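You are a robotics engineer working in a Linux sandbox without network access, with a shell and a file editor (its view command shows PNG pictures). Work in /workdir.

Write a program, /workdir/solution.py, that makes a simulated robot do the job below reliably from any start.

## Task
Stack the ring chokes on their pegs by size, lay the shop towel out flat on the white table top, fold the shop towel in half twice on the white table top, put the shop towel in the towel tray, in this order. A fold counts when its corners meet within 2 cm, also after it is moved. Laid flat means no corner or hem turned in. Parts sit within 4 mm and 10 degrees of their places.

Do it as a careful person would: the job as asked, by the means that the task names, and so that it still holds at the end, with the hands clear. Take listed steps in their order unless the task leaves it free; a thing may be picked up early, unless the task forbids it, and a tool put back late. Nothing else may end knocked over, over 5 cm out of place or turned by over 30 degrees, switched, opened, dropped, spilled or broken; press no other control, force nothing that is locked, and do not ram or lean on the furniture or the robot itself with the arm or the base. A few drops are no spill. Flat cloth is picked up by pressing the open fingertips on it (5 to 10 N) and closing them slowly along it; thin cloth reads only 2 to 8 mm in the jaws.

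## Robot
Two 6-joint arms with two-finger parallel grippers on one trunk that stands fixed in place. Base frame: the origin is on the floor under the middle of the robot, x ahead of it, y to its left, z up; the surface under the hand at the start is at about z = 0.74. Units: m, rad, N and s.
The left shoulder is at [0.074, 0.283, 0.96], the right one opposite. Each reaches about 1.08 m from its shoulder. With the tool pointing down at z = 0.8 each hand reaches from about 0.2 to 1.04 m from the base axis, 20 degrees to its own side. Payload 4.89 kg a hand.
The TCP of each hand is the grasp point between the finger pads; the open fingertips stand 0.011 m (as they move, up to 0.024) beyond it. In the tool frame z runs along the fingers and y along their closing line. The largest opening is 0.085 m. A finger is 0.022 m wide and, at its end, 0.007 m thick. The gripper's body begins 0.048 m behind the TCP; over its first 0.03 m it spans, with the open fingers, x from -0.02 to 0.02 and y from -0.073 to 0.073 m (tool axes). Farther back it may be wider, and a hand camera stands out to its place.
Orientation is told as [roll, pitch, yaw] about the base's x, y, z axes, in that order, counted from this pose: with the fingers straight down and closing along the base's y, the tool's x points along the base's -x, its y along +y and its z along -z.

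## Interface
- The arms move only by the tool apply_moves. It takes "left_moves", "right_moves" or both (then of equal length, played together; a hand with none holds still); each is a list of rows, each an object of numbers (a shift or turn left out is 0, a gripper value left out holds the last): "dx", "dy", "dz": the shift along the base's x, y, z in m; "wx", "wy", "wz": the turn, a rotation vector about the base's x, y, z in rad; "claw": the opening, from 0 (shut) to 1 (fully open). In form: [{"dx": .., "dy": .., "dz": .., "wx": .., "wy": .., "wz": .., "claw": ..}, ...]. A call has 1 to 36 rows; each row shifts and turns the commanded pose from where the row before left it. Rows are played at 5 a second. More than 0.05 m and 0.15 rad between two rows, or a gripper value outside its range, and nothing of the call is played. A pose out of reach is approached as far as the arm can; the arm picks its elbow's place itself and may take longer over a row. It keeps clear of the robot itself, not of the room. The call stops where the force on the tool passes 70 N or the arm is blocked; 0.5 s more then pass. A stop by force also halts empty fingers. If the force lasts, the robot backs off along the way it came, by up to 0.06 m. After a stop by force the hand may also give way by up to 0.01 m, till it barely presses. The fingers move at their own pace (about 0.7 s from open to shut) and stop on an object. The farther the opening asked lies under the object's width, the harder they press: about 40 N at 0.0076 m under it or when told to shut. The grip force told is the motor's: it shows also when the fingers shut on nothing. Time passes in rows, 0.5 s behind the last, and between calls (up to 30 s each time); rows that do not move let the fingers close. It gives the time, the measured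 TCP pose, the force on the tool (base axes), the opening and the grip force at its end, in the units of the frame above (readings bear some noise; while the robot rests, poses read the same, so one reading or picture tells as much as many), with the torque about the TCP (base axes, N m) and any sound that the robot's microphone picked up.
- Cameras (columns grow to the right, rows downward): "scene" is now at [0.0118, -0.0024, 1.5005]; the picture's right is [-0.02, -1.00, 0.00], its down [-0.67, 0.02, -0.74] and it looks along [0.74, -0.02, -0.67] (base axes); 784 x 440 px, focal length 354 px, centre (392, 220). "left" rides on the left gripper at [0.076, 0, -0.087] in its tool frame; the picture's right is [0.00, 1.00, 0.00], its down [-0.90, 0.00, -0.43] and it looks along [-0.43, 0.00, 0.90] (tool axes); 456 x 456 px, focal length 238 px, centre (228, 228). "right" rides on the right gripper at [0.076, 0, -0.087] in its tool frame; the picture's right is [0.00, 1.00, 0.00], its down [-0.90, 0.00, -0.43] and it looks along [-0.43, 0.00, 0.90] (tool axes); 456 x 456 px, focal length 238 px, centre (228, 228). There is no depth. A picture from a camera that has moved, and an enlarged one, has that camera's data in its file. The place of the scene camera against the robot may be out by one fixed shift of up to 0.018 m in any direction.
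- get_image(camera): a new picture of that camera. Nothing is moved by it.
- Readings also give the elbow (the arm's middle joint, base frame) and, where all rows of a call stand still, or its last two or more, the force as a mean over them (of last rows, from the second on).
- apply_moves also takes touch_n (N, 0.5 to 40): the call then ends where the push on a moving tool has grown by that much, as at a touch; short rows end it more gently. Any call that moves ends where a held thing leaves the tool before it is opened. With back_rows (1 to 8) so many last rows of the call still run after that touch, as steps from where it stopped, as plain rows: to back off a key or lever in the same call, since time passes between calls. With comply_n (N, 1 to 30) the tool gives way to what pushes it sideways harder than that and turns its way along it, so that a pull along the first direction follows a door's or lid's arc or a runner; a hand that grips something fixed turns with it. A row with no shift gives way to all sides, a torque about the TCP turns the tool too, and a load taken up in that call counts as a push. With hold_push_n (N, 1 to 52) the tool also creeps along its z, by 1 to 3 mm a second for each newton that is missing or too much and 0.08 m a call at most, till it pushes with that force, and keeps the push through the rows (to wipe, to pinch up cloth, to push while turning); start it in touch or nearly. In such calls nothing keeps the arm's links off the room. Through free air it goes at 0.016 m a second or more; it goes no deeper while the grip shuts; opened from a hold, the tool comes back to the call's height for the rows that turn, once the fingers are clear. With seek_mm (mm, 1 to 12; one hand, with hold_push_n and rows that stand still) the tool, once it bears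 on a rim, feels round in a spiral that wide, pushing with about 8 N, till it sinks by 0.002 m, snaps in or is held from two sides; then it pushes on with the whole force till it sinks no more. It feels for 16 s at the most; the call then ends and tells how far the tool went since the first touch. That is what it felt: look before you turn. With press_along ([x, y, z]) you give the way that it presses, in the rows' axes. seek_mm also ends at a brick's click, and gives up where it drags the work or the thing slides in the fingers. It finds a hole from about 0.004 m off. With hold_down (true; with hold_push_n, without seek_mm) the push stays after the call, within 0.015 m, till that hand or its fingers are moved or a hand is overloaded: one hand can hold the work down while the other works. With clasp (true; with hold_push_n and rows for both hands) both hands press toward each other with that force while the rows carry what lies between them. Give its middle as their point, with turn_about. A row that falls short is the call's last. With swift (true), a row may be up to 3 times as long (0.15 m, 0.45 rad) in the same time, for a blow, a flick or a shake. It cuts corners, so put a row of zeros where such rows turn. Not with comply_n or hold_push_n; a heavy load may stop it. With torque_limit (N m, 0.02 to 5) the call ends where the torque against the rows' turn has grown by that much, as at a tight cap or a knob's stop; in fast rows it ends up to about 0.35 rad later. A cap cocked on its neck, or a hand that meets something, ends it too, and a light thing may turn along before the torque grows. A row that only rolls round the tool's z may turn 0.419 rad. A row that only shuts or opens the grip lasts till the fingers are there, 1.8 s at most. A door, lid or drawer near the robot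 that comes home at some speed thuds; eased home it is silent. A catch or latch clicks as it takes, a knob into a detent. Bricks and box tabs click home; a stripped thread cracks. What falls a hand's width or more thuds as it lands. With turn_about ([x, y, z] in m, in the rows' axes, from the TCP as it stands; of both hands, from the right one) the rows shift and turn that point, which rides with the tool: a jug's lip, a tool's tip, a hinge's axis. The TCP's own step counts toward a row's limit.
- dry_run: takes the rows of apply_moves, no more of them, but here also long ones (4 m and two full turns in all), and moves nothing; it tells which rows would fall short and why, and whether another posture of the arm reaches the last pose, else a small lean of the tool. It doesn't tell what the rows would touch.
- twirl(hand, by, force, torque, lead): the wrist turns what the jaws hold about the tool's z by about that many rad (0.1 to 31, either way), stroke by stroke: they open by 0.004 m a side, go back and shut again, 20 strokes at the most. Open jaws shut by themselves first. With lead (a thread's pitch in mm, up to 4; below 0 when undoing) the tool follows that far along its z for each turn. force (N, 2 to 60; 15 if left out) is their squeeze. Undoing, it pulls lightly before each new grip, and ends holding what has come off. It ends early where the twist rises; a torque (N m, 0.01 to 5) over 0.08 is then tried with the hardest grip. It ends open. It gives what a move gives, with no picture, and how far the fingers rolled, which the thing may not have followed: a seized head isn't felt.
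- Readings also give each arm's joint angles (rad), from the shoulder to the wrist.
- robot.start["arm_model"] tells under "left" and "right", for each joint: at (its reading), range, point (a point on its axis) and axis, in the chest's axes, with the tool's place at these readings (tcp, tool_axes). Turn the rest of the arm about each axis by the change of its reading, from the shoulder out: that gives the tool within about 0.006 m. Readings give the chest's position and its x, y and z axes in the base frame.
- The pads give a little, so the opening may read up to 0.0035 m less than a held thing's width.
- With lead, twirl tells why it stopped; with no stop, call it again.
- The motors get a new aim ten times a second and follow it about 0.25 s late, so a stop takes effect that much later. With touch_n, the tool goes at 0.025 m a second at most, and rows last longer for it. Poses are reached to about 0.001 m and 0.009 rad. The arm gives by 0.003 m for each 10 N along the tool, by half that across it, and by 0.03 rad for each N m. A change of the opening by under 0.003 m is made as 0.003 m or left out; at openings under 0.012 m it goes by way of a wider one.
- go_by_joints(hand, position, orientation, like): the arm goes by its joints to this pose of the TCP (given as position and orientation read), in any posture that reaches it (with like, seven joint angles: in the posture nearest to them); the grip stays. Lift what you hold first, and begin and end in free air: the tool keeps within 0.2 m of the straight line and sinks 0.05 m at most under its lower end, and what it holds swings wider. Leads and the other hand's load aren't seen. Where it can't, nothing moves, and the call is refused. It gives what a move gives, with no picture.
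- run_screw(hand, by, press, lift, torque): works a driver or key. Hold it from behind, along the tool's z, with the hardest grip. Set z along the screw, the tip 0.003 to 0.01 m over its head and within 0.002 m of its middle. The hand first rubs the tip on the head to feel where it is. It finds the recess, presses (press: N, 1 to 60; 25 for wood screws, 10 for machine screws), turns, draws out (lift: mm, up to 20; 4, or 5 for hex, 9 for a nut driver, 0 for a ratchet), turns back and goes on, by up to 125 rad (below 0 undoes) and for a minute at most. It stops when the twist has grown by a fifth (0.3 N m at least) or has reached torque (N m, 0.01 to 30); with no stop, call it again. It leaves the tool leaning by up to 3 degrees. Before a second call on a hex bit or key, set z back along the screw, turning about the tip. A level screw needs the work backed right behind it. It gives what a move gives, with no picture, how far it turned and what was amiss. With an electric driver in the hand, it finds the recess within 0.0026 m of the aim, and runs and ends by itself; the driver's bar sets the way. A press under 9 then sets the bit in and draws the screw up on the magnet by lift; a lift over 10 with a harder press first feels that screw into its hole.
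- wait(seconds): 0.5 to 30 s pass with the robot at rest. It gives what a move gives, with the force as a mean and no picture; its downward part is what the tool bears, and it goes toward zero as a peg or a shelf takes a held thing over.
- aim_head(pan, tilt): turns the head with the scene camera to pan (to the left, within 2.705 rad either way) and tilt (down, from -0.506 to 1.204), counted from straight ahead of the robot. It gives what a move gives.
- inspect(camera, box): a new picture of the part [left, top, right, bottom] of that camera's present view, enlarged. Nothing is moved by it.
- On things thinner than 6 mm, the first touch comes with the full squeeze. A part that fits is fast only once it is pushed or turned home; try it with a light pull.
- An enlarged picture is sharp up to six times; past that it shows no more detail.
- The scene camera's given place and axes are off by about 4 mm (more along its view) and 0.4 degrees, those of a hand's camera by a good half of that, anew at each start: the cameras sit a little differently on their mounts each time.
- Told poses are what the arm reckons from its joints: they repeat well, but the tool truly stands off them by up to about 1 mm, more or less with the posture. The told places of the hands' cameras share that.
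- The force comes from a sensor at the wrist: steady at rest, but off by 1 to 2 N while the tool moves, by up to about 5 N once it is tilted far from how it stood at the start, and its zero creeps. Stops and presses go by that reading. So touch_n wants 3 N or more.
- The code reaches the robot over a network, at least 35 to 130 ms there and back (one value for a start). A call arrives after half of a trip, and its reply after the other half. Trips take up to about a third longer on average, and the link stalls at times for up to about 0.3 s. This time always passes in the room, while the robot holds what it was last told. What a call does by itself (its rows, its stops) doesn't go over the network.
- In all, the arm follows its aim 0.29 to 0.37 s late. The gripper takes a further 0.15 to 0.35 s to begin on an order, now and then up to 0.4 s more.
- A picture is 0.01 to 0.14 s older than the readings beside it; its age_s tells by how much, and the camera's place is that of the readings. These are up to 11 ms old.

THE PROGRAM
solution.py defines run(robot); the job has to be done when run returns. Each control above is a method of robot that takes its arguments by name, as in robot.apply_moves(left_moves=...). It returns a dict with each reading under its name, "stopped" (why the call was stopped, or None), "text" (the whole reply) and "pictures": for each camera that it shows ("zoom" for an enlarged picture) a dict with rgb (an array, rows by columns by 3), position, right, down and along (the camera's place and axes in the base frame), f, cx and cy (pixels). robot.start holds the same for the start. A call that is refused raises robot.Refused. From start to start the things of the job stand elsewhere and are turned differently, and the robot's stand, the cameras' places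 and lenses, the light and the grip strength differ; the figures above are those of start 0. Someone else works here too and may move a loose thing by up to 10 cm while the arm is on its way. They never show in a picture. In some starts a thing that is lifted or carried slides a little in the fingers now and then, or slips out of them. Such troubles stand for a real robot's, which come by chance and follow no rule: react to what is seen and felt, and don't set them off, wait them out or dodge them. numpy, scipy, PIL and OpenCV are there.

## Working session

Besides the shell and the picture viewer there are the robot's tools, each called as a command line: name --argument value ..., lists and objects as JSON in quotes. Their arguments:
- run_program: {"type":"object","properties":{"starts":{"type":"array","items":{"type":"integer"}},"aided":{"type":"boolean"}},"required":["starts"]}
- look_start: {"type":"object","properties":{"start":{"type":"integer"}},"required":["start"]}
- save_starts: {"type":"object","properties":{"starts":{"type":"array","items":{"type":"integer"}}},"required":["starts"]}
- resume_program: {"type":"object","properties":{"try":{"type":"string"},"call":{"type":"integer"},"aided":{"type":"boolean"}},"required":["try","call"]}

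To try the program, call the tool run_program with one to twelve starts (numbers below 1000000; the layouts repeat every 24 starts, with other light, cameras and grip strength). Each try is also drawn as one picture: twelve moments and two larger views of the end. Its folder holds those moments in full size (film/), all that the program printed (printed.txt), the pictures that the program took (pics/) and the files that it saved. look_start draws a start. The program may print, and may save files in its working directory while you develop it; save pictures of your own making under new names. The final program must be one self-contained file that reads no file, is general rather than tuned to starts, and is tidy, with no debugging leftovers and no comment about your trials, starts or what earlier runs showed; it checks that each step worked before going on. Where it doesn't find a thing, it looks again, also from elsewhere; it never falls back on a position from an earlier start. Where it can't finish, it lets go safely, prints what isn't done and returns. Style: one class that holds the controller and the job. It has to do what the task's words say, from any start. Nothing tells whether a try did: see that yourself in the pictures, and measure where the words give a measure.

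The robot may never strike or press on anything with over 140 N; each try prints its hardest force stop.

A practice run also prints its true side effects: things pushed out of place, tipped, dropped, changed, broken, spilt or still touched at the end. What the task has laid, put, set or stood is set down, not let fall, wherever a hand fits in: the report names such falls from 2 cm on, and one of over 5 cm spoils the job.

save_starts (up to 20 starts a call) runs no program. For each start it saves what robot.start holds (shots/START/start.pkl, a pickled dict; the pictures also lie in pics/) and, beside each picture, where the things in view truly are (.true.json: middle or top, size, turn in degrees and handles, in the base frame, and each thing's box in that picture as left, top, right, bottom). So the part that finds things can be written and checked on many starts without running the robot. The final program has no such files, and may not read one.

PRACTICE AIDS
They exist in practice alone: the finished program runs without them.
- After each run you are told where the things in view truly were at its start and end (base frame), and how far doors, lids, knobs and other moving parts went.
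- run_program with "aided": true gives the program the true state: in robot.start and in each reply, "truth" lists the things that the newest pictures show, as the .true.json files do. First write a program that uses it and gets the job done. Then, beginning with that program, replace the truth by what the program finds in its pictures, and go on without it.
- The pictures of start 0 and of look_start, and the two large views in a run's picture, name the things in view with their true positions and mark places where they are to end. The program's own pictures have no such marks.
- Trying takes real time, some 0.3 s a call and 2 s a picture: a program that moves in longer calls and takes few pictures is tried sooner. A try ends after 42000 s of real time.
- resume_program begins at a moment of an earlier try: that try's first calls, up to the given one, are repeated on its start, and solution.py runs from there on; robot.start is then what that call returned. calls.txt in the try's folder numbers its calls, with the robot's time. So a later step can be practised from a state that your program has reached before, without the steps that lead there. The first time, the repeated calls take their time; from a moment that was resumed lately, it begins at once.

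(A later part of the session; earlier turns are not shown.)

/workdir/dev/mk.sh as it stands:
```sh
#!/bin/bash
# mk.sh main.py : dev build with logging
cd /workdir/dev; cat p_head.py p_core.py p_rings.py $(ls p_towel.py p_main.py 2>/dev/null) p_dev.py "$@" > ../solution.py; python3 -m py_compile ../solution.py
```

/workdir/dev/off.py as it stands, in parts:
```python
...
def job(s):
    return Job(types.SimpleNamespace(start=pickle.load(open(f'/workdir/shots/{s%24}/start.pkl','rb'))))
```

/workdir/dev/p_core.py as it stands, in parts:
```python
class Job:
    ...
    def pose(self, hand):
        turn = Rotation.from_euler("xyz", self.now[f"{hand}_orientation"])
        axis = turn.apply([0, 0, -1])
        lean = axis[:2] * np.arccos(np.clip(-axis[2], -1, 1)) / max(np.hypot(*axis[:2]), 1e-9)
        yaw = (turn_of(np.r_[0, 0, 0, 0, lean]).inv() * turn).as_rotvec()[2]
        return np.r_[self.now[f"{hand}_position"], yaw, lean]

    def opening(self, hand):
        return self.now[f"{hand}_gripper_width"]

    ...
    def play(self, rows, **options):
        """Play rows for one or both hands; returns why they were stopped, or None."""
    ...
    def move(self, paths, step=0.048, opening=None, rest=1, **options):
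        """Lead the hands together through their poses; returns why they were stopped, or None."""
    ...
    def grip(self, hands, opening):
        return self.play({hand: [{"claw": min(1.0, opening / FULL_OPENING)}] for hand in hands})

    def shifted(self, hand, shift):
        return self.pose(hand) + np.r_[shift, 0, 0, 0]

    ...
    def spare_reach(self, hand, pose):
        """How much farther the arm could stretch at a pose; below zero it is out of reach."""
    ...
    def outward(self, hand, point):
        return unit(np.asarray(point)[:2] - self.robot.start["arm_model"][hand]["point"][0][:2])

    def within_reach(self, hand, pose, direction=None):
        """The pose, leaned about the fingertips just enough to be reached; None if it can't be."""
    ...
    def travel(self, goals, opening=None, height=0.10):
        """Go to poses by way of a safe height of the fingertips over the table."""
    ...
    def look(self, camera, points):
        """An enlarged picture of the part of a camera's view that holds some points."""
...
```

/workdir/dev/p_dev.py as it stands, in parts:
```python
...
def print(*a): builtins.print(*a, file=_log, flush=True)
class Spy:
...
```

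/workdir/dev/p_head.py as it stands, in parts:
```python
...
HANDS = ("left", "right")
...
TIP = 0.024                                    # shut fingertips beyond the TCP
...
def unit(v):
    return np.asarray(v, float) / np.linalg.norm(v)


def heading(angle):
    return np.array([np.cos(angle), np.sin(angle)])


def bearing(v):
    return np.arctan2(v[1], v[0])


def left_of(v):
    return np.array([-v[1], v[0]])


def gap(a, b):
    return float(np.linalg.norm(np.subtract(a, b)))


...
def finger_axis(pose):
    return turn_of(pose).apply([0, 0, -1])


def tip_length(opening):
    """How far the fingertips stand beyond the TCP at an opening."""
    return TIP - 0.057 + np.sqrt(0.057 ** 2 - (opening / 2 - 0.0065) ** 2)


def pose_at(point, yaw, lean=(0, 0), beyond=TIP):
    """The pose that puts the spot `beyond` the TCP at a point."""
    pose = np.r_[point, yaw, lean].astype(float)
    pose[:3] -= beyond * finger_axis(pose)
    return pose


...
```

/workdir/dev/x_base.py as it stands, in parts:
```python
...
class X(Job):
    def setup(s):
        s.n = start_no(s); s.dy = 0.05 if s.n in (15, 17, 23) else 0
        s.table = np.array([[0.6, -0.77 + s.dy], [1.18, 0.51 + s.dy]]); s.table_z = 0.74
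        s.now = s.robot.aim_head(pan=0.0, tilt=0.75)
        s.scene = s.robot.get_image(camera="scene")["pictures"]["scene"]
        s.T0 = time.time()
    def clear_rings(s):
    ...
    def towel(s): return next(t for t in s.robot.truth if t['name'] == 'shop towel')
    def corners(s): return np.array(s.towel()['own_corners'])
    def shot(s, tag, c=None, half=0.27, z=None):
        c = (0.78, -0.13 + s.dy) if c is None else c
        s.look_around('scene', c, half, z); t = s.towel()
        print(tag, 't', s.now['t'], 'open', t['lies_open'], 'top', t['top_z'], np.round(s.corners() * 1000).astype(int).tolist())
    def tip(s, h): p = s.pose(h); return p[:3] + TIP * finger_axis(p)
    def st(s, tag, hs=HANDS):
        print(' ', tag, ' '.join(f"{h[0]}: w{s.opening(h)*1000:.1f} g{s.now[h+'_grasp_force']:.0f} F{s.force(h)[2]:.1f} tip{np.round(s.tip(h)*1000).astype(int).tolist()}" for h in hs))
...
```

```bash
cd /workdir && cat dev/x_base.py dev/p_dev.py dev/m_rings.py dev/off.py; cat dev/x1.py
```

```text
d = np.radians
def start_no(job):
    M={0.68195853: 0, 0.55486599: 1, 0.61155852: 2, 0.57885576: 3, 0.56176049: 4, 0.55285867: 5, 0.5183513: 6, 0.54235302: 7, 0.67415687: 8, 0.64956822: 9, 0.63737033: 10, 0.57556285: 11, 0.69096143: 12, 0.61746569: 13, 0.67575349: 14, 0.57746182: 15, 0.55845132: 16, 0.55236207: 17, 0.59376589: 18, 0.53375754: 19, 0.52436469: 20, 0.60935282: 21, 0.51826973: 22, 0.5137521: 23}
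    s=job.robot.start; k=s['left_position'][0]+s['right_position'][0]*1e-4
    return M[min(M,key=lambda a:abs(a-k))]
class X(Job):
    def setup(s):
        s.n = start_no(s); s.dy = 0.05 if s.n in (15, 17, 23) else 0
        s.table = np.array([[0.6, -0.77 + s.dy], [1.18, 0.51 + s.dy]]); s.table_z = 0.74
        s.now = s.robot.aim_head(pan=0.0, tilt=0.75)
        s.scene = s.robot.get_image(camera="scene")["pictures"]["scene"]
        s.T0 = time.time()
    def clear_rings(s):
        R = [t for t in s.robot.start['truth'] if 'choke' in t['name']]
        P = [np.array(t['centre']) for t in R]
        spots = [np.array([x, y + s.dy]) for y in (0.48, 0.42, 0.36, 0.3) for x in (0.63, 0.69, 0.75, 0.81, 0.87, 0.93)]
        for i, t in enumerate(R):
            c = P[i]
            if c[1] > 0.165 + s.dy: continue
            size = CHOKE_NAMES.index(t['name'].split()[0])
            spot = next(p for p in spots if min(gap(p, q[:2]) for q in P) > 0.062 and not (p[0] > 0.84 and p[1] < 0.38 + s.dy))
            g = s.grasp_pose(c, size, np.pi / 2 if c[0] < .83 or c[1] < .09 + s.dy else 0.0)
            for k in range(2):
                s.travel({'left': g + (0, 0, .03, 0, 0, 0)}, opening=2 * CHOKE_RADIUS[size] + 0.012, height=0.04)
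                s.move({'left': [g]}); s.grip(['left'], 0)
                if s.holds_choke(size): break
            e = np.r_[spot, g[2] + 0.004, g[3:]]
            s.move({'left': [g + (0, 0, .035, -0, 0, 0), np.r_[0.78, g[1], g[2] + .035, g[3:]], e + (0, 0, .035, 0, 0, 0), e]}); s.grip(['left'], 2 * CHOKE_RADIUS[size] + 0.008)
            P[i] = np.r_[spot, c[2]]
    def towel(s): return next(t for t in s.robot.truth if t['name'] == 'shop towel')
    def corners(s): return np.array(s.towel()['own_corners'])
    def shot(s, tag, c=None, half=0.27, z=None):
        c = (0.78, -0.13 + s.dy) if c is None else c
        s.look_around('scene', c, half, z); t = s.towel()
        print(tag, 't', s.now['t'], 'open', t['lies_open'], 'top', t['top_z'], np.round(s.corners() * 1000).astype(int).tolist())
    def tip(s, h): p = s.pose(h); return p[:3] + TIP * finger_axis(p)
    def st(s, tag, hs=HANDS):
        print(' ', tag, ' '.join(f"{h[0]}: w{s.opening(h)*1000:.1f} g{s.now[h+'_grasp_force']:.0f} F{s.force(h)[2]:.1f} tip{np.round(s.tip(h)*1000).astype(int).tolist()}" for h in hs))
    def yaw_for(s, h, closing):
        y = (bearing(closing) - np.pi / 2) % np.pi
        return y - np.pi if h == 'left' else y
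    def pinch(s, G, w=0.04, push=7, n=6, delta=0.0, height=0.05):
        """G: hand -> (xy, inward unit)"""
        goals = {}
        for h, (p, u) in G.items():
            yaw = s.yaw_for(h, u); side = heading(yaw) * np.sign(heading(yaw) @ s.outward(h, p))
            if abs(side @ s.outward(h, p)) < 0.3 and h == 'left': side = heading(yaw) * np.sign(-heading(yaw)[1])
            goals[h] = s.within_reach(h, pose_at(np.r_[p, s.table_z + 0.03], yaw, delta * u), side)
            goals[h][2] -= 0.012
        s.travel(goals, opening=w, height=height)
        s.move({h: [g - (0, 0, 0.012 + TIP - tip_length(w) - 0.011 * np.hypot(*g[4:]), 0, 0, 0)] for h, g in goals.items()}, step=0.006, rest=0)
        s.play({h: [{}] * 4 for h in G}, hold_push_n=push); s.st('down', G)
        s.play({h: [{'claw': float(c)} for c in np.linspace(w / 0.085, 0, n + 1)[1:]] + [{}] for h in G}, hold_push_n=push); s.st('shut', G)
    def tips(s, W, step=0.03, **k):
        return s.move({h: [pose_at(*w) for w in ws] for h, ws in W.items()}, step=step, **k)
    def release(s, hs, w=0.017, back=0.03):
        s.grip(hs, w)
        s.move({h: [s.shifted(h, -back * finger_axis(s.pose(h)))] for h in hs}, step=0.015, rest=0)
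    def away(s):
        s.move({'left': [s.shifted('left', (0, 0, .05)), (0.55, 0.33 + s.dy, 0.93, s.pose('left')[3], 0, 0)], 'right': [s.shifted('right', (0, 0, .05)), (0.55, -0.55 + s.dy, 0.93, s.pose('right')[3], 0, 0)]}, rest=0)
    def pass1(s, xe=0.625):
        t = s.towel(); C = s.corners()[:, :2]; O = np.array(t['corners'])[:, :2]
        e1 = unit(C[2] - C[1]); e2 = left_of(e1); o = O[np.argmin(np.linalg.norm(O - C[0], axis=1))]
        s.pinch({'left': (o + 0.012 * e1 - 0.014 * e2, e1), 'right': (C[1] + 0.012 * e1 + 0.012 * e2, e1)}, w=0.04)
        yc = -0.13 + s.dy; w = 0.195; W = {}
        for h, sg in (('left', 1), ('right', -1)):
            W[h] = [(s.tip(h) + (0, 0, .04), s.pose(h)[3], (0, 0)), ((0.8, yc + sg * 0.16, 0.92), -sg * np.pi / 2, (d(20), 0))] + \
                   [((x, yc + sg * w, z), -sg * np.pi / 2, (d(45), 0)) for x, z in ((0.94, 1.07), (0.93, 1.04), (0.8, 0.92), (0.68, 0.79), (0.65, 0.758), (xe, 0.753))]
        s.tips(W); s.st('laid'); s.release(HANDS); s.away(); s.shot('pass1')

# DEV section
import builtins, time
_log = open('log.txt', 'w')
np.set_printoptions(precision=4, suppress=True, linewidth=200, legacy='1.25')
def print(*a): builtins.print(*a, file=_log, flush=True)
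class Spy:
    def __init__(s, robot):
        s.r = robot; s.start = robot.start; s.truth = robot.start.get('truth'); s.Refused = robot.Refused; s.n = 0; s.pics = 0
    def __getattr__(s, k):
        f = getattr(s.r, k)
        def g(**a):
            r = f(**a); s.n += 1
            if r.get('truth') is not None and k in ('inspect', 'get_image'): s.truth = r['truth']
            if k == 'apply_moves':
                for l in r['text'].split('\n'):
                    if 'out of reach' in l or 'sound' in l or 'clear' in l or 'blocked' in l or 'left the tool' in l: print('   !', s.n, l[:200])
            return r
        return g
def vs_truth(self, p):
    T = [t for t in self.robot.truth or [] if 'choke' in t['name']]
    if not T: return ''
    t = min(T, key=lambda t: gap(t['centre'], p))
    return f"{t['name'][0]}{np.round((p - t['centre']) * 1000, 1)} tilt {t['tilt']}"
Job.vs_truth = vs_truth
def run(robot):
    T = time.time()
    job = Job(Spy(robot))
    try:
        job.face_table()
        pic = job.survey()
        job.feel_table(np.array([0.72, 0.15])); print('table', job.table.ravel(), job.table_z)
        job.calibrate(job.survey()); print({k: np.round(v * 1000, 1) for k, v in job.mount.items()}, job.now['t'], time.time() - T)
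        job.table = job.find_table(job.develop('scene', job.scene)); print(job.table.ravel())
        job.find_pegs(); print(job.board, job.pegs, job.now['t'], time.time() - T)
        job.stack_chokes()
    except RuntimeError as e:
        print('ERR', e); builtins.print('ERR', e)
    print('end', job.now['t'], time.time() - T, job.robot.n)
import pickle, json, glob, numpy as np, cv2, types, sys
src=''.join(open(f'/workdir/dev/{p}.py').read() for p in('p_head','p_core','p_rings','p_towel') if glob.glob(f'/workdir/dev/{p}.py'))
exec(compile(src,'sol','exec'))
np.set_printoptions(precision=4,suppress=True,linewidth=160)
def told(f):
    c=json.load(open(f[:-4]+'.json')); c={k:(np.array(v) if isinstance(v,list) else v) for k,v in c.items()}; c['rgb']=cv2.imread(f)[...,::-1].copy(); return c
def job(s):
    return Job(types.SimpleNamespace(start=pickle.load(open(f'/workdir/shots/{s%24}/start.pkl','rb'))))
def run(robot):
    s = X(Spy(robot)); s.setup(); s.clear_rings(); s.pass1()
    P = [('diag', .04, .012, 0), ('diag', .04, .02, 0), ('diag', .05, .02, 0), ('diag', .05, .03, 0), ('diag', .06, .025, 0), ('diag', .04, .012, .08),
         ('hem', .04, .012, 0), ('hem', .05, .02, 0), ('hem', .04, .012, .08), ('diag', .05, .02, .08), ('diag', .06, .015, .05), ('hem', .03, .008, .1)]
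    k0 = [3, 6, 8, 10, 12, 16, 15, 17].index(s.n) * 3
    for k in range(5):
        kind, w, c, delta = P[(k0 + k * 5) % 12]
        C = s.corners()[:, :2]; e2 = unit(C[3] - C[2]); e1 = -left_of(e2); G = {}
        for h, i, sg in (('left', 3, 1), ('right', 2, -1)):
            u = unit(-e1 - sg * e2) if kind == 'diag' else -e1
            G[h] = (C[i] + c * u - (kind == 'hem') * sg * 0.012 * e2, u)
        print('TEST', kind, w, c, delta)
        s.pinch(G, w=w, delta=delta); base = {h: s.pose(h) for h in HANDS}
        s.move({h: [s.shifted(h, np.r_[-0.02 * e1, 0.04])] for h in HANDS}, step=0.015)
        s.st('up'); s.shot(' up', (0.93, -0.13 + s.dy), 0.25)
        C2 = s.corners(); print('  corner rel tip', [np.round([(C2[i] - s.tip(h))[:2] @ G[h][1], (C2[i] - s.tip(h))[:2] @ left_of(G[h][1]), (C2[i] - s.tip(h))[2]], 3) * 1000 for h, i in (('left', 3), ('right', 2))])
        for h in HANDS: s.robot.inspect(camera=h, box=[128, 200, 328, 400])
        s.move({h: [base[h] + (0, 0, 0.003, 0, 0, 0)] for h in HANDS}, step=0.015)
        s.grip(HANDS, w); s.move({h: [s.shifted(h, (-0.0, sg * 0.03, 0.05)), s.shifted(h, (-0.1, sg * 0.14, 0.1))] for h, sg in (('left', 1), ('right', -1))})
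        s.shot(' after', (0.85, -0.13 + s.dy), 0.25)
    print('real', time.time() - s.T0)
```

View /workdir/start0/pics/000_scene.png

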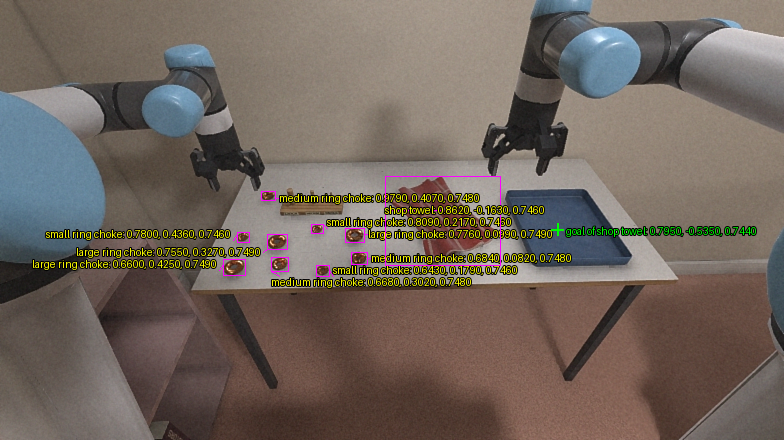

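```bash
cd /workdir && ls runs | tail -12 && ls runs/010_start3 runs/010_start3/pics | head -70 && cat runs/010_start3/log.txt | head -40; python3 -c "
import json
d=json.load(open('shots/0/pics/000_scene.true.json'))
for t in d['things']:
    if 'choke' not in t['name']: print(t)
"; cat dev/t7.py; cat dev/ik.py
```

```text
009_start31
009_start4
009_start50
009_start53
010_start10
010_start12
010_start15
010_start16
010_start17
010_start3
010_start6
010_start8
runs/010_start3:
calls.txt
film
film.png
log.txt
pics
printed.txt
solution.py

runs/010_start3/pics:
000_left.json
000_left.png
000_right.json
000_right.png
000_scene.json
000_scene.png
002_scene.json
002_scene.png
028_zoom.json
028_zoom.png
037_zoom.json
037_zoom.png
038_zoom.json
038_zoom.png
039_zoom.json
039_zoom.png
044_zoom.json
044_zoom.png
052_zoom.json
052_zoom.png
053_zoom.json
053_zoom.png
054_zoom.json
054_zoom.png
059_zoom.json
059_zoom.png
066_zoom.json
066_zoom.png
067_zoom.json
067_zoom.png
068_zoom.json
068_zoom.png
073_zoom.json
073_zoom.png
081_zoom.json
081_zoom.png
082_zoom.json
082_zoom.png
083_zoom.json
083_zoom.png
088_zoom.json
088_zoom.png
096_zoom.json
096_zoom.png
097_zoom.json
097_zoom.png
098_zoom.json
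098_zoom.png
102_zoom.json
102_zoom.png
  down l: w40.9 g2 F8.6 tip[781, 36, 740] r: w40.5 g1 F6.8 tip[735, -191, 740]
  shut l: w7.2 g6 F6.8 tip[782, 36, 742] r: w2.9 g35 F5.2 tip[736, -191, 742]
  laid l: w2.5 g35 F-0.4 tip[623, 65, 748] r: w2.9 g34 F-1.4 tip[623, -325, 749]
pass1 t 52.4 open 0.87 top 0.764 [[641, 78, 745], [606, -333, 758], [933, -292, 741], [933, 101, 748]]
TEST diag 0.04 0.012 0
  down l: w40.9 g1 F7.0 tip[924, 93, 740] r: w40.5 g1 F7.7 tip[925, -284, 740]
  shut l: w1.1 g34 F6.2 tip[925, 91, 742] r: w0.0 g23 F6.4 tip[925, -283, 743]
   ! 26 stopped in row 4 (right hand): the held thing left the tool; the commanded pose is now the measured one
  up l: w1.1 g35 F-1.1 tip[905, 93, 776] r: w0.0 g23 F-0.7 tip[905, -283, 777]
 up t 64.7 open 0.89 top 0.782 [[647, 76, 741], [614, -332, 758], [938, -283, 741], [907, 90, 782]]
  corner rel tip [array([0., 3., 6.]), array([-24., -23., -36.])]
 after t 70.2 open 0.9 top 0.767 [[647, 76, 741], [614, -332, 758], [938, -283, 741], [933, 95, 753]]
TEST diag 0.04 0.012 0.08
  down l: w40.9 g1 F6.7 tip[926, 87, 741] r: w40.5 g1 F7.7 tip[930, -274, 742]
  shut l: w1.5 g35 F7.0 tip[925, 85, 742] r: w0.8 g35 F7.1 tip[930, -274, 742]
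  up l: w1.5 g34 F-0.7 tip[905, 85, 777] r: w0.8 g36 F0.4 tip[909, -274, 778]
 up t 81.0 open 0.88 top 0.793 [[648, 76, 741], [616, -332, 758], [933, -282, 767], [905, 87, 793]]
  corner rel tip [array([-1., -1., 16.]), array([-23., -11., -11.])]
 after t 86.5 open 0.91 top 0.767 [[648, 76, 741], [616, -332, 758], [945, -291, 741], [936, 97, 752]]
TEST diag 0.06 0.015 0.05
  down l: w60.8 g3 F8.0 tip[926, 86, 737] r: w61.2 g2 F7.2 tip[935, -281, 736]
   ! 49 stopped in row 4 (left hand): the held thing left the tool; the commanded pose is now the measured one
  shut l: w19.9 g1 F4.0 tip[927, 86, 741] r: w19.2 g1 F2.6 tip[935, -280, 741]
  up l: w19.9 g0 F-1.0 tip[907, 86, 781] r: w18.8 g0 F-0.3 tip[915, -281, 781]
 up t 96.3 open 0.9 top 0.768 [[646, 77, 741], [623, -336, 758], [949, -291, 741], [943, 93, 752]]
  corner rel tip [array([-30.,  21., -29.]), array([-31., -16., -40.])]
 after t 101.8 open 0.92 top 0.768 [[641, 79, 741], [633, -341, 758], [959, -299, 741], [947, 90, 751]]
TEST diag 0.05 0.03 0
  down l: w50.3 g1 F8.2 tip[928, 68, 739] r: w50.3 g2 F7.4 tip[938, -279, 739]
  shut l: w2.5 g34 F8.3 tip[928, 68, 742] r: w0.0 g11 F6.5 tip[938, -279, 743]
  up l: w2.5 g35 F-0.7 tip[907, 67, 776] r: w0.0 g11 F0.0 tip[917, -280, 778]
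 up t 117.3 open 0.88 top 0.797 [[654, 100, 741], [622, -322, 754], [961, -276, 742], [917, 80, 767]]
  corner rel tip [array([-16.,  -2.,  -9.]), array([-29., -32., -36.])]
 after t 122.9 open 0.9 top 0.768 [[654, 100, 741], [622, -322, 754], [961, -277, 741], [940, 87, 746]]
TEST hem 0.04 0.012 0.08
  down l: w40.1 g1 F5.9 tip[930, 72, 744] r: w40.9 g0 F6.0 tip[949, -265, 742]
  shut l: w6.1 g5 F7.4 tip[929, 71, 745] r: w2.1 g35 F7.4 tip[948, -265, 743]
  up l: w2.5 g35 F-1.0 tip[908, 71, 781] r: w2.1 g34 F0.4 tip[928, -266, 780]
 up t 138.0 open 0.83 top 0.796 [[653, 102, 741], [635, -325, 754], [963, -270, 768], [908, 81, 786]]
  corner rel tip [array([ -0., -10.,   5.]), array([-35.,   6., -12.])]
{'name': 'shop towel', 'centre': [0.862, -0.163, 0.746], 'corners': [[0.952, 0.003, 0.756], [0.661, -0.112, 0.743], [0.777, -0.345, 0.741], [1.069, -0.196, 0.741]], 'top_z': 0.764, 'own_corners': [[0.658, -0.142, 0.741], [0.777, -0.345, 0.741], [1.069, -0.196, 0.741], [0.963, -0.005, 0.741]], 'lies_open': 0.46, 'box': [385, 176, 500, 265]}
{'name': 'white table top', 'top': [0.89, -0.13, 0.74], 'size': [1.28, 0.58], 'yaw': -90.0}
{'name': 'towel tray', 'top': [0.795, -0.535, 0.744], 'size': [0.258, 0.298], 'yaw': -90.0}
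from off import *
ims=[]
for s,k in((8,0),(8,-1),(6,0),(17,0),(3,0),(15,0)):
    R=f'runs/010_start{s}'; j=job(s); dy=.05*(s in(15,17,23)); j.table=np.array([[.6,-.77+dy],[1.18,.51+dy]])
    F=sorted(glob.glob(R+'/pics/*zoom.png')); t=told(F[k]); pic=j.develop('scene',t); pic=j.develop('scene',t)
    v=top_view(pic,(.79,-.12+dy),(.22,.27),.742,.001)
    px=project(pic,np.dstack([v.xy,np.full(v.xy.shape[:2],.742)])); rgb=np.nan_to_num(read(t['rgb'],px))[::-1,::-1,::-1]
    c=np.nan_to_num(v.colours)[::-1,::-1]
    m=np.dstack([(c[...,0]>.07)*120,(c[...,0]>.07)*(c[...,0]<.36)*200,np.clip(c[...,0]*300,0,255)])
    ims.append(np.vstack([np.clip(rgb*1.4,0,255),m]).astype(np.uint8))
cv2.imwrite('dev/v.png',np.hstack(ims[:3]))
import pickle, numpy as np, sys
from scipy.spatial.transform import Rotation as Rot
from scipy.optimize import least_squares
sys.path.insert(0,'dev')
from base import lean
D=pickle.load(open('shots/0/start.pkl','rb'))
J=[0,1,3,4,5,6]
def fk(h,q):
    m=D['arm_model'][h]; R=np.eye(3); t=np.zeros(3); pts=[]
    for j,a in zip(J,q):
        p=np.array(m['point'][j]); ax=np.array(m['axis'][j]); pts.append(R@p+t+[0,0,.96])
        Q=Rot.from_rotvec(ax/np.linalg.norm(ax)*(a-m['at'][j])).as_matrix()
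        t=t+R@(p-Q@p); R=R@Q
    return R@np.array(m['tcp'])+t+[0,0,.96], R@np.array(m['tool_axes']).T, pts
R0=np.diag([-1.,1,-1])
def ik(h,p,R):
    m=D['arm_model'][h]; T=R.as_matrix()@R0
    lo=np.array([m['range'][j][0] for j in J]); hi=np.array([m['range'][j][1] for j in J]); lo[2]=0.07
    def f(q):
        a,B,_=fk(h,q); return np.r_[a-p,0.3*Rot.from_matrix(B@T.T).as_rotvec()]
    best=None
    for q6 in(0,2,-2):
        q0=np.array([m['at'][j] for j in J]); q0[5]=q6
        r=least_squares(f,q0,bounds=(lo,hi))
        if best is None or r.cost<best.cost-1e-9: best=r
    return best.x,np.linalg.norm(best.fun)
if __name__=='__main__':
    m=D['arm_model']['left']; P=np.array(m['point']); print(np.linalg.norm(np.diff(P[[0,1,3,4,5,6]],axis=0),axis=1))
    d=np.radians
    for h,p,yaw,t,tw in [('left',[.94,.09,.765],-90,0,0),('left',[.94,.09,.765],-90,5,0),('left',[.94,.09,.765],-90,10,0),('left',[.94,.09,.765],-90,15,-90),('left',[.94,.09,.765],-90,25,-90),('left',[.94,.09,.765],-70,15,-70),('left',[.94,.09,.765],-45,10,-45),('left',[.94,.09,.765],0,10,0),('right',[.95,-.35,.765],90,0,0),('left',[.93,.09,1.09],-90,45,0),('left',[.85,.09,1.09],-90,20,0),('left',[.79,.09,.765],-90,-25,0),('left',[.923,.18,.80],90,0,0),('left',[.923,.18,.86],90,0,0),('left',[1.008,.464,.765],0,10,0),('right',[.705,.10,.765],0,0,0)]:
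        q,e=ik(h,np.array(p),lean(d(yaw),d(t),d(tw))); print(h,p,yaw,t,tw,np.round(q,2),'err %.4f'%e)
```

View /workdir/runs/010_start3/film.png

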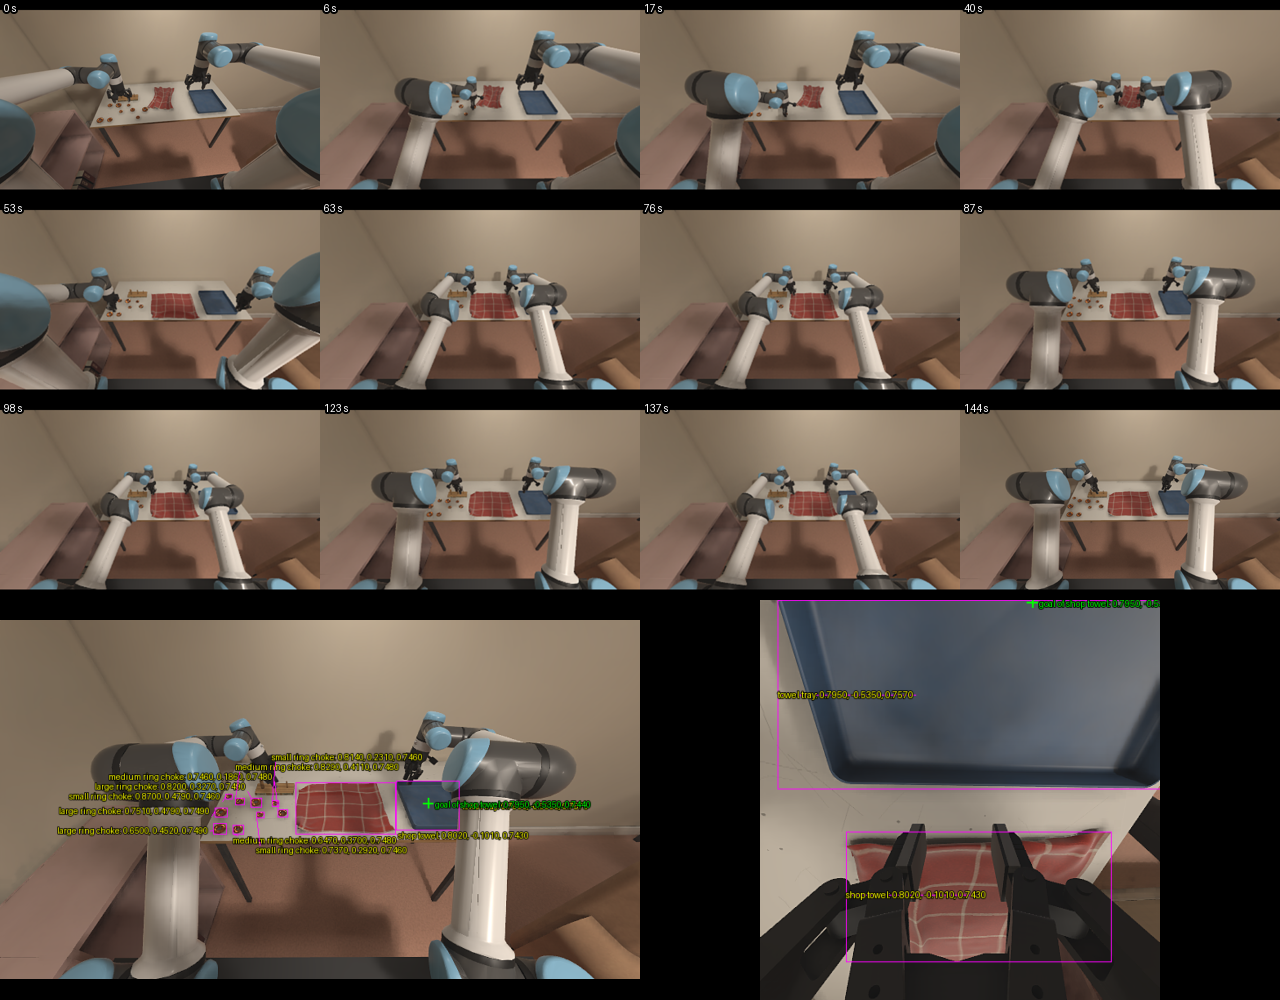

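```bash
cd /workdir && cat dev/e3.py dev/e4.py; pip list 2>/dev/null | head -60; nproc; free -g; which gcc g++ cc
```

```text
d=np.radians
def release(b,hs,op=0.2,back=0.03):
    b.call(**{h+'_moves':[{'claw':op}] for h in hs})
    b.path(step=0.015,**{h:[(b.pos(h)-back*b.rot(h).apply([0,0,-1]),)] for h in hs})
def run(robot):
    T=time.time()
    b=B(robot); b.pt(); n=b.start_no()
    op,ins,tilt,ins2={12:(0.3,0.004,45,0.010),6:(0.45,0.004,45,0.006),3:(0.3,0.008,30,0.014),8:(0.3,0.0,45,0.004),10:(0.2,0.004,60,0.010),16:(0.45,0.010,45,0.02)}[n]
    t=b.towel(); C=np.array(t['own_corners']); O=np.array(t['corners'])
    c=C[1]; e1=C[2]-C[1]; e1/=np.linalg.norm(e1); e2=np.array([-e1[1],e1[0],0])
    yaw=np.arctan2(e1[1],e1[0])
    o=O[np.argmin(np.linalg.norm(O-C[0],axis=1))]
    pr=c+ins*e1+0.012*e2; pl=o+0.008*e1-0.014*e2
    b.pinch({'left':(pl,lean(yaw-np.pi/2)),'right':(pr,lean(yaw+np.pi/2))},op=op,n=5)
    yc=-0.12; w=0.195
    L=lambda a:lean(-np.pi/2,d(a)); R=lambda a:lean(np.pi/2,d(a))
    b.tips(left=[(b.tip('left')+[0,0,0.04],b.rot('left')),([0.80,yc+0.16,0.92],L(20)),([0.94,yc+w,1.07],L(45))],right=[(b.tip('right')+[0,0,0.04],b.rot('right')),([0.80,yc-0.16,0.92],R(20)),([0.94,yc-w,1.07],R(45))],step=0.035)
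    b.st('left');b.st('right')
    b.zoom([0.9,yc,0.9],0.45); b.pt('hang')
    W=[(0.93,1.04,45),(0.80,0.92,45),(0.68,0.79,tilt),(0.65,0.758,tilt),(0.625,0.753,tilt)]
    b.tips(left=[([x,yc+w,z],L(a)) for x,z,a in W],right=[([x,yc-w,z],R(a)) for x,z,a in W])
    b.st('left');b.st('right')
    release(b,['left','right']); b.park()
    b.zoom([0.8,yc,0.74],0.4); b.pt('laid')
    for k in range(1):
        C=b.corners(); e1=C[2]-C[1]; e1/=np.linalg.norm(e1); e2=np.array([-e1[1],e1[0],0]); yaw=np.arctan2(e1[1],e1[0])
        if b.towel()['lies_open']>0.97: break
        b.pinch({'left':(C[0]+ins*e1-0.012*e2,lean(yaw-np.pi/2)),'right':(C[1]+ins*e1+0.012*e2,lean(yaw+np.pi/2))},op=op,n=5)
        w=0.211
        b.tips(left=[(b.tip('left')+[0,0,0.04],b.rot('left')),([0.80,yc+w-.005,0.92],L(20)),([0.94,yc+w,1.07],L(45))],right=[(b.tip('right')+[0,0,0.04],b.rot('right')),([0.80,yc-w+.005,0.92],R(20)),([0.94,yc-w,1.07],R(45))],step=0.035)
        b.zoom([0.9,yc,0.9],0.45); b.pt('hang')
        b.tips(left=[([x,yc+w,z],L(a)) for x,z,a in W],right=[([x,yc-w,z],R(a)) for x,z,a in W])
        release(b,['left','right']); b.park()
        b.zoom([0.8,yc,0.74],0.4); b.pt('laid')
    # fold 1
    C=b.corners(); e1=C[2]-C[1]; e1/=np.linalg.norm(e1); e2=np.array([-e1[1],e1[0],0]); yaw=np.arctan2(e1[1],e1[0])
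    pl=C[3]-ins*e1-0.012*e2; pr=C[2]-ins*e1+0.012*e2
    b.pinch({'left':(pl,lean(d(-70),d(14),d(-70))),'right':(pr,lean(yaw+np.pi/2))},op=op,n=5)
    fl=0.012
    ql=C[0]+fl*e1-0.012*e2; qr=C[1]+fl*e1+0.012*e2
    W=[(0.1,0.04,10),(0.4,0.125,25),(0.6,0.125,35),(0.9,0.04,tilt),(1.0,0.016,tilt)]
    b.tips(left=[(np.r_[(pl+(ql-pl)*u)[:2],0.74+z],L(a)) for u,z,a in W],right=[(np.r_[(pr+(qr-pr)*u)[:2],0.74+z],R(a)) for u,z,a in W])
    b.st('left');b.st('right')
    release(b,['left','right']); b.park()
    b.zoom([0.75,yc,0.74],0.35); b.pt('fold1')
    # fold 2
    C=b.corners(); e2=C[0]+C[3]-C[1]-C[2]; e2[2]=0; e2/=np.linalg.norm(e2); e1=np.array([e2[1],-e2[0],0]); yaw=np.arctan2(e1[1],e1[0])
    p=(C[0]+C[3])/2+0.08*e1-ins2*e2; q=(C[1]+C[2])/2+0.08*e1+0.018*e2
    b.pinch({'right':(p,lean(yaw))},op=0.45,n=5)
    W=[(0.1,0.05,10),(0.4,0.17,25),(0.6,0.17,35),(0.9,0.055,tilt),(1.0,0.02,tilt)]
    W=[(np.r_[(p+(q-p)*u)[:2],0.74+z],lean(yaw,d(a),yaw+np.pi/2)) for u,z,a in W]
    b.tips(right=W[:3]); b.zoom([0.75,yc,0.8],0.35)
    b.tips(right=W[3:]); b.st('right')
    release(b,['right']); b.park()
    b.zoom([0.72,yc-0.1,0.74],0.25); b.pt('fold2')
    print('real',time.time()-T)
d=np.radians
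def run(robot):
    b=B(robot); n=b.start_no(); dy=0.05 if n in(15,17,23) else 0
    import json; json.dump(b.truth,open('truth.json','w'))
    b.path(left=[([0.5,0.42,1.05],lean(0))],right=[([0.45,-0.55,1.05],lean(0))],step=0.048)
    b.r=robot.aim_head(pan=-0.12,tilt=0.75)
    b.sc=robot.get_image(camera='scene')['pictures']['scene']; robot.start['pictures']['scene']=b.sc
    b.zoom([0.82,-0.12+dy,0.74],0.75); b.zoom([0.80,0.24+dy,0.74],0.36)
    M=np.array([0.923,0.24+dy])
    def view(p,yaw,z=3.0,c=(228,228)):
        b.go('left',p,lean(d(yaw)),step=0.048)
        h=228/z; robot.inspect(camera='left',box=[int(c[0]-h),int(c[1]-h),int(c[0]+h),int(c[1]+h)])
    view([M[0]-0.08,M[1],0.86],0,2,(228,240))
    view([M[0],M[1]+0.03,0.87],90,2,(228,180))
    view([M[0],M[1]-0.03,0.87],-90,2,(228,180))
    T=json.load(open('truth.json'))
    for k in('small','large'):
        c=np.array(min([t for t in T if t['name'].startswith(k)],key=lambda t:t['centre'][0])['centre'])
        view([c[0],c[1],0.84],-90,1.5,(228,200))
        view([c[0],c[1],0.84],90,1.5,(228,200))
        D={'small':.035,'large':.056}[k]
        b.go('left',[c[0],c[1],0.775],None,(D+0.016)/0.085); b.go('left',[c[0],c[1],0.75],touch_n=4,step=0.004); b.st('left','touch')
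        z=b.pos('left')[2]
        b.go('left',[c[0],c[1],z+0.006]); b.call(left_moves=[{'claw':0}]); b.st('left','grip')
        robot.inspect(camera='left',box=[138,180,318,360])
        b.go('left',[c[0],c[1],0.85]); b.st('left','up')
        robot.inspect(camera='left',box=[138,180,318,360])
        b.go('left',[c[0],c[1],z+0.012]); b.st('left','low'); b.go('left',[c[0],c[1],z],touch_n=4,step=0.003); b.st('left','down')
        b.call(left_moves=[{'claw':(D+0.016)/0.085}]); b.go('left',[c[0],c[1],0.85]); b.st('left')
    for i in range(4):
        b.call(left_moves=[{'dx':0.001}]); b.st('left','dx')
    for i in range(3):
        b.call(left_moves=[{}]); b.st('left','0')
2
               total        used        free      shared  buff/cache   available
Mem:               3           0           3           0           0           3
Swap:              0           0           0which: no gcc in (/usr/local/sbin:/usr/local/bin:/usr/sbin:/usr/bin:/sbin:/bin)
which: no g++ in (/usr/local/sbin:/usr/local/bin:/usr/sbin:/usr/bin:/sbin:/bin)
which: no cc in (/usr/local/sbin:/usr/local/bin:/usr/sbin:/usr/bin:/sbin:/bin)
```

View /workdir/dev/v.png

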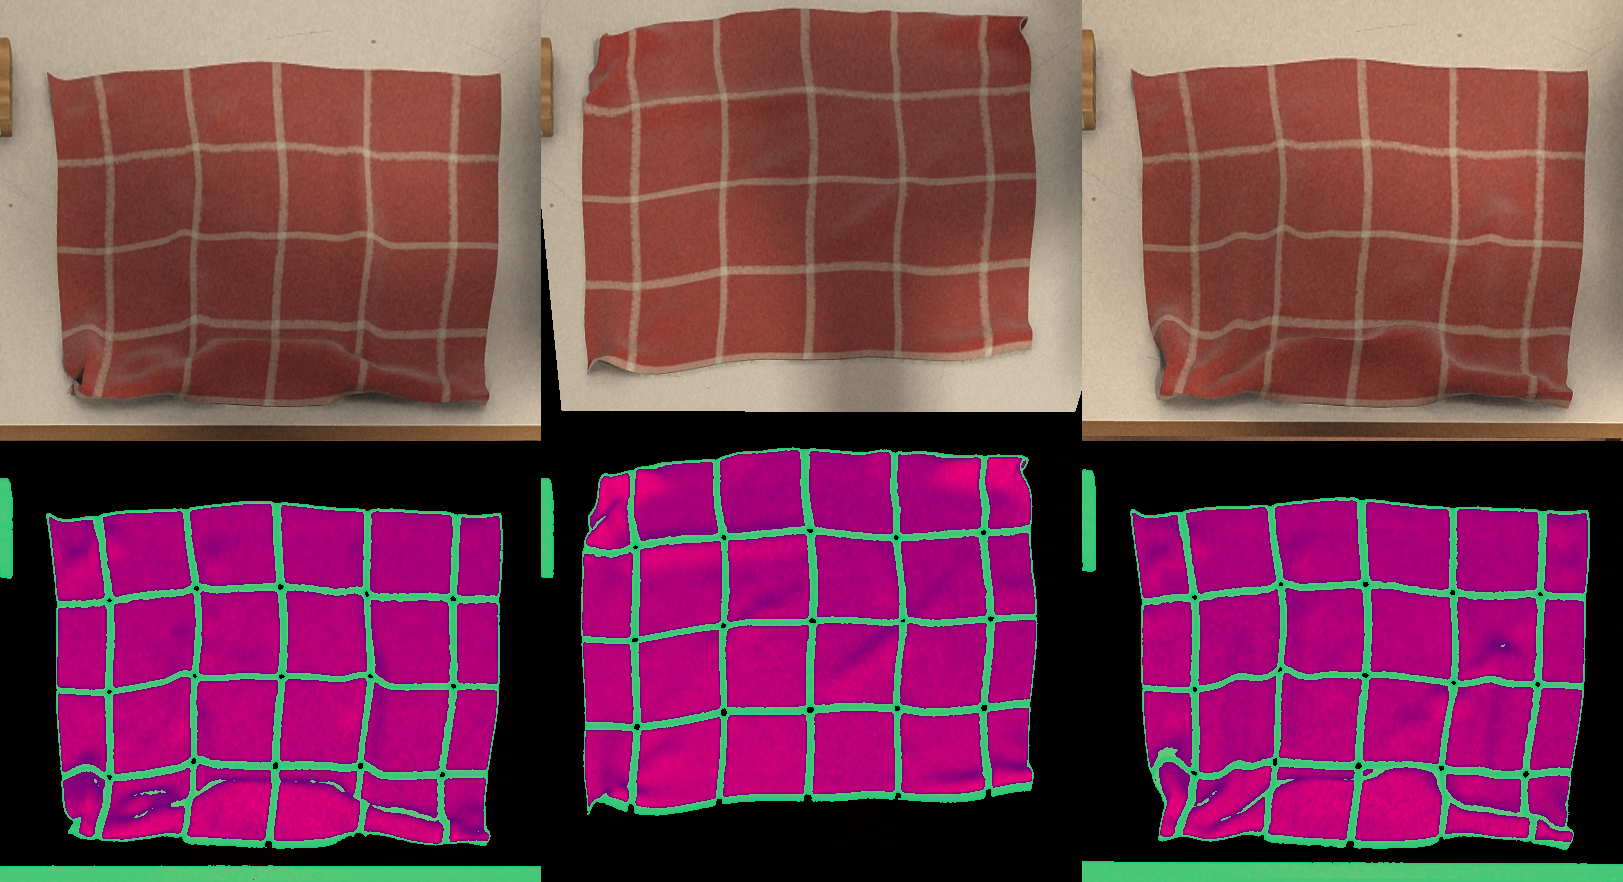

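```bash
cd /workdir
cat > dev/x_base2.py <<'E'

class Y(X):
    def side_for(s, h, p, yaw):
        return heading(yaw) * np.sign(heading(yaw) @ s.outward(h, p))
    def pinch2(s, G, w=0.04, push=7, n=6, delta=0.0, height=0.05, tag=''):
        """G: hand -> (xy, inward unit, yaw)"""
        goals = {}
        for h, (p, u, yaw) in G.items():
            g = s.within_reach(h, pose_at(np.r_[p, s.table_z + 0.02], yaw, delta * u), s.side_for(h, p, yaw))
            if g is None: g = s.within_reach(h, pose_at(np.r_[p, s.table_z + 0.02], yaw, delta * u)); print('  lean outward')
            goals[h] = g
        s.travel(goals, opening=w, height=height)
        s.move({h: [g - (0, 0, 0.014 + TIP - tip_length(w) - 0.011 * np.hypot(*g[4:]), 0, 0, 0)] for h, g in goals.items()}, step=0.006, rest=0)
        s.play({h: [{}] * 4 for h in G}, hold_push_n=push, press_along=[0, 0, -1]); s.st('down', G)
        for _ in range(3):
            o = max(s.opening(h) for h in G); k = max(2, int(round(n * o / w)))
            if not s.play({h: [{'claw': float(c)} for c in np.linspace(s.opening(h) / 0.085, 0, k + 1)[1:]] + [{}] for h in G}, hold_push_n=push, press_along=[0, 0, -1]): break
        s.st('shut' + tag + ' lean' + str([round(float(np.hypot(*g[4:])), 2) for g in goals.values()]), G)
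    def lead(s, W, step=0.03, **k):
        """W: hand -> [(tip, yaw, lean)]"""
        P = {}
        for h, ws in W.items():
            P[h] = []
            for w in ws:
                g = s.within_reach(h, pose_at(*w), np.array([1.0, 0]))
                if g is None: g = pose_at(*w); print('  unreachable', h, w)
                P[h].append(g)
        for _ in range(3):
            if not s.move(P, step=step, **k): return
            h = list(P)[0]; i = int(np.argmin([gap(g[:3], s.pose(h)[:3]) for g in P[h]]))
            P = {h: p[min(i + 1, len(p) - 1):] for h, p in P.items()}
    def corner_grips(s, far, kind, C=None, inset=0.012, side=0.012):
        C = s.corners()[:, :2] if C is None else C
        a, b = (3, 2) if far else (0, 1)
        e2 = unit(C[a] - C[b]); e1 = -left_of(e2); inw = -e1 if far else e1; G = {}
        for h, i, sg in (('left', a, 1), ('right', b, -1)):
            if kind == 'hem':
                G[h] = (C[i] + inset * inw - sg * side * e2, inw, bearing(e1) + (np.pi / 2 if (h == 'right' or (far and s.flip)) else -np.pi / 2))
            else:
                G[h] = (C[i] + side * inw - sg * inset * e2, -sg * e2, bearing(e1))
        return G
    flip = True
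    def yaws(s):
        return {h: round(s.pose(h)[3] / (np.pi / 2)) * np.pi / 2 for h in HANDS}
    def both(s, pts, yc, half):
        Y_ = s.yaws()
        return {h: [((x, yc + sg * half * f, s.table_z + z), Y_[h], (d(t), 0)) for x, z, t, f in pts] for h, sg in (('left', 1), ('right', -1))}
    def up(s, z=0.03, hs=HANDS):
        s.lead({h: [(s.tip(h) + (0, 0, z), s.pose(h)[3], s.pose(h)[4:])] for h in hs}, step=0.02, rest=0)
    def hangshot(s, tag, x, yc):
        s.look('scene', [(x, yc + a, z) for a in (-.3, .3) for z in (.72, 1.12)]); print(tag, np.round(s.corners() * 1000).astype(int).tolist()); s.st(tag)
    def open_up(s, hs, w, back=0.035):
        s.grip(hs, w); s.move({h: [s.shifted(h, -back * finger_axis(s.pose(h)))] for h in hs}, step=0.015, rest=0)
    def away(s, hs=HANDS):
        P = {}
        for h, sg in (('left', 1), ('right', -1)):
            if h in hs:
                p = s.pose(h); P[h] = [s.within_reach(h, p + (-0.02, 0, .06, 0, 0, 0)), (0.62, -0.12 + s.dy + sg * 0.42, 0.92, p[3], 0, 0)]
        s.move(P, rest=0)
    def lay_in(s, half, tilt=0, xe=0.642, w=0.05, zrel=0.006, xh=0.95):
        yc = -0.125 + s.dy; s.up()
        s.lead(s.both([(0.8, .18, 20, .9), (xh, .345, 50, 1)], yc, half), step=0.04, rest=3); s.hangshot('hangA', xh, yc)
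        s.lead(s.both([(xh, .31, 50, 1), (xh - .04, .285, 45, 1), (0.79, .19, 35, 1), (0.69, .075, 15 + tilt / 2, 1), (xe + .012, .02, tilt, 1), (xe, zrel, tilt, 1)], yc, half), step=0.03)
        s.st('laid'); s.open_up(HANDS, w); s.away(); s.shot('passA')
    def lay_out(s, half, xh=0.615, xe=0.935, w=0.05, zrel=0.006, dip=0.0):
        yc = -0.125 + s.dy; s.up()
        s.lead(s.both([(0.78, .19, 0, 1), (xh + .02, .35, 0, 1)], yc, half), step=0.04, rest=0)
        s.lead(s.both([(xh, .335 - dip, 0, 1)], yc, half), step=0.02, rest=3); s.hangshot('hangB', xh, yc)
        s.lead(s.both([(xh + .015, .305 - dip, 0, 1), (0.675, .28 - dip / 2, 0, 1), (0.79, .185, 0, 1), (0.89, .07, 0, 1), (xe - .012, .02, 0, 1), (xe, zrel, 0, 1)], yc, half), step=0.03)
        s.st('laid'); s.open_up(HANDS, w); s.away(); s.shot('passB')
    def first(s, **k):
        t = s.towel(); C = s.corners()[:, :2]; O = np.array(t['corners'])[:, :2]
        e1 = unit(C[2] - C[1]); e2 = left_of(e1); o = O[np.argmin(np.linalg.norm(O - C[0], axis=1))]
        s.pinch2({'left': (o + 0.012 * e1 - 0.014 * e2, e1, bearing(e1) - np.pi / 2), 'right': (C[1] + 0.012 * e1 + 0.012 * e2, e1, bearing(e1) + np.pi / 2)})
        s.lay_in(0.197, **k)
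    def fold1(s, kind, tilt, fl, w=0.017, zrel=0.016, top=0.13):
        C = s.corners()[:, :2]; G = s.corner_grips(True, kind); s.pinch2(G); s.up(0.025)
        e2 = unit(C[0] - C[1]); e1 = -left_of(e2); W = {}; Y_ = s.yaws()
        for h, i, sg in (('left', 0, 1), ('right', 1, -1)):
            p = G[h][0]; q = C[i] + fl * e1 - sg * (0.012 if kind == 'hem' else 0.032) * e2
            W[h] = [(np.r_[p + (q - p) * u, s.table_z + z], Y_[h] + bearing(e1), d(t * tilt) * e1) for u, z, t in ((0.15, 0.06, .15), (0.42, top, .5), (0.6, top, .75), (0.88, 0.055, 1), (1.0, zrel, 1))]
        s.lead(W); s.st('over'); s.shot(' over', half=0.3)
        s.open_up(HANDS, w); s.away(); s.shot('fold1')
        C = s.corners(); print('  fold1 gaps', np.round((C[3] - C[0]) * 1000), np.round((C[2] - C[1]) * 1000))
E
cat > dev/x2.py <<'E'
def run(robot):
    s = Y(Spy(robot)); s.setup(); s.clear_rings()
    # A tilt, B kind, B half, B xh, dip, fold kind, tilt, fl, w
    P = {3: (0, 'hem', .215, .615, 0, 'hem', 45, .03, .017), 6: (15, 'hem', .219, .615, 0, 'hem', 60, .03, .017), 8: (0, 'hem', .211, .615, 0, 'hem', 30, .03, .03),
         10: (15, 'hem', .215, .58, .04, 'hem', 0, .03, .06), 12: (0, 'hem', .219, .58, .04, 'hem', 45, .03, .03), 16: (30, 'hem', .215, .58, .04, 'side', 45, .015, .04),
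         15: (0, 'side', .195, .615, 0, 'side', 60, .015, .05), 17: (15, 'side', .199, .615, 0, 'side', 45, .015, .02), 0: (30, 'side', .195, .58, .04, 'side', 20, .015, .05),
         2: (0, 'side', .199, .58, .04, 'hem', 60, .03, .03)}[s.n]
    print(P)
    s.first(tilt=P[0], w=0.05 if P[0] < 20 else 0.03, zrel=0.006 + 0.025 * np.sin(d(P[0])))
    for k in range(2):
        s.pinch2(s.corner_grips(True, P[1])); s.lay_out(P[2], xh=P[3], dip=P[4], xe=0.935 if P[1] == 'hem' else 0.945)
        if s.towel()['lies_open'] >= 0.97: break
        if k == 0:
            s.pinch2(s.corner_grips(False, P[1])); s.lay_in(P[2], xe=0.642 if P[1] == 'hem' else 0.63)
            if s.towel()['lies_open'] >= 0.97: break
    s.fold1(P[5], P[6], P[7], P[8])
    print('real', time.time() - s.T0)
E
dev/mk.sh x_base.py x_base2.py x2.py && cat > dev/t8.py <<'E'
from off import *
j=job(0)
for h,p,yaw,l in [('left',(.95,.072,1.085),-np.pi/2,50),('left',(.95,.09,1.085),-np.pi/2,50),('right',(.95,-.34,1.085),np.pi/2,50),('left',(.935,.09,.746),np.pi/2,0),('left',(.89,.09,.81),np.pi/2,0),('left',(.79,.09,.925),np.pi/2,0),('left',(.63,.09,1.09),np.pi/2,0),('left',(.99,.09,1.085),-np.pi/2,65)]:
    g=pose_at(p,yaw,(np.radians(l),0)); print(h,p,l,round(j.spare_reach(h,g),3),j.within_reach(h,g,np.array([1.,0])))
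E
python3 dev/t8.py
```

```text
left (0.95, 0.072, 1.085) 50 0.088 [ 0.9316  0.072   1.1004 -1.5708  0.8727  0.    ]
left (0.95, 0.09, 1.085) 50 0.095 [ 0.9316  0.09    1.1004 -1.5708  0.8727  0.    ]
right (0.95, -0.34, 1.085) 50 0.163 [ 0.9316 -0.34    1.1004  1.5708  0.8727  0.    ]
left (0.935, 0.09, 0.746) 0 -0.013 [0.9336 0.09   0.77   1.5708 0.06   0.    ]
left (0.89, 0.09, 0.81) 0 0.022 [0.89   0.09   0.834  1.5708 0.     0.    ]
left (0.79, 0.09, 0.925) 0 0.087 [0.79   0.09   0.949  1.5708 0.     0.    ]
left (0.63, 0.09, 1.09) 0 0.141 [0.63   0.09   1.114  1.5708 0.     0.    ]
left (0.99, 0.09, 1.085) 65 0.09 [ 0.9682  0.09    1.0951 -1.5708  1.1345  0.    ]
```

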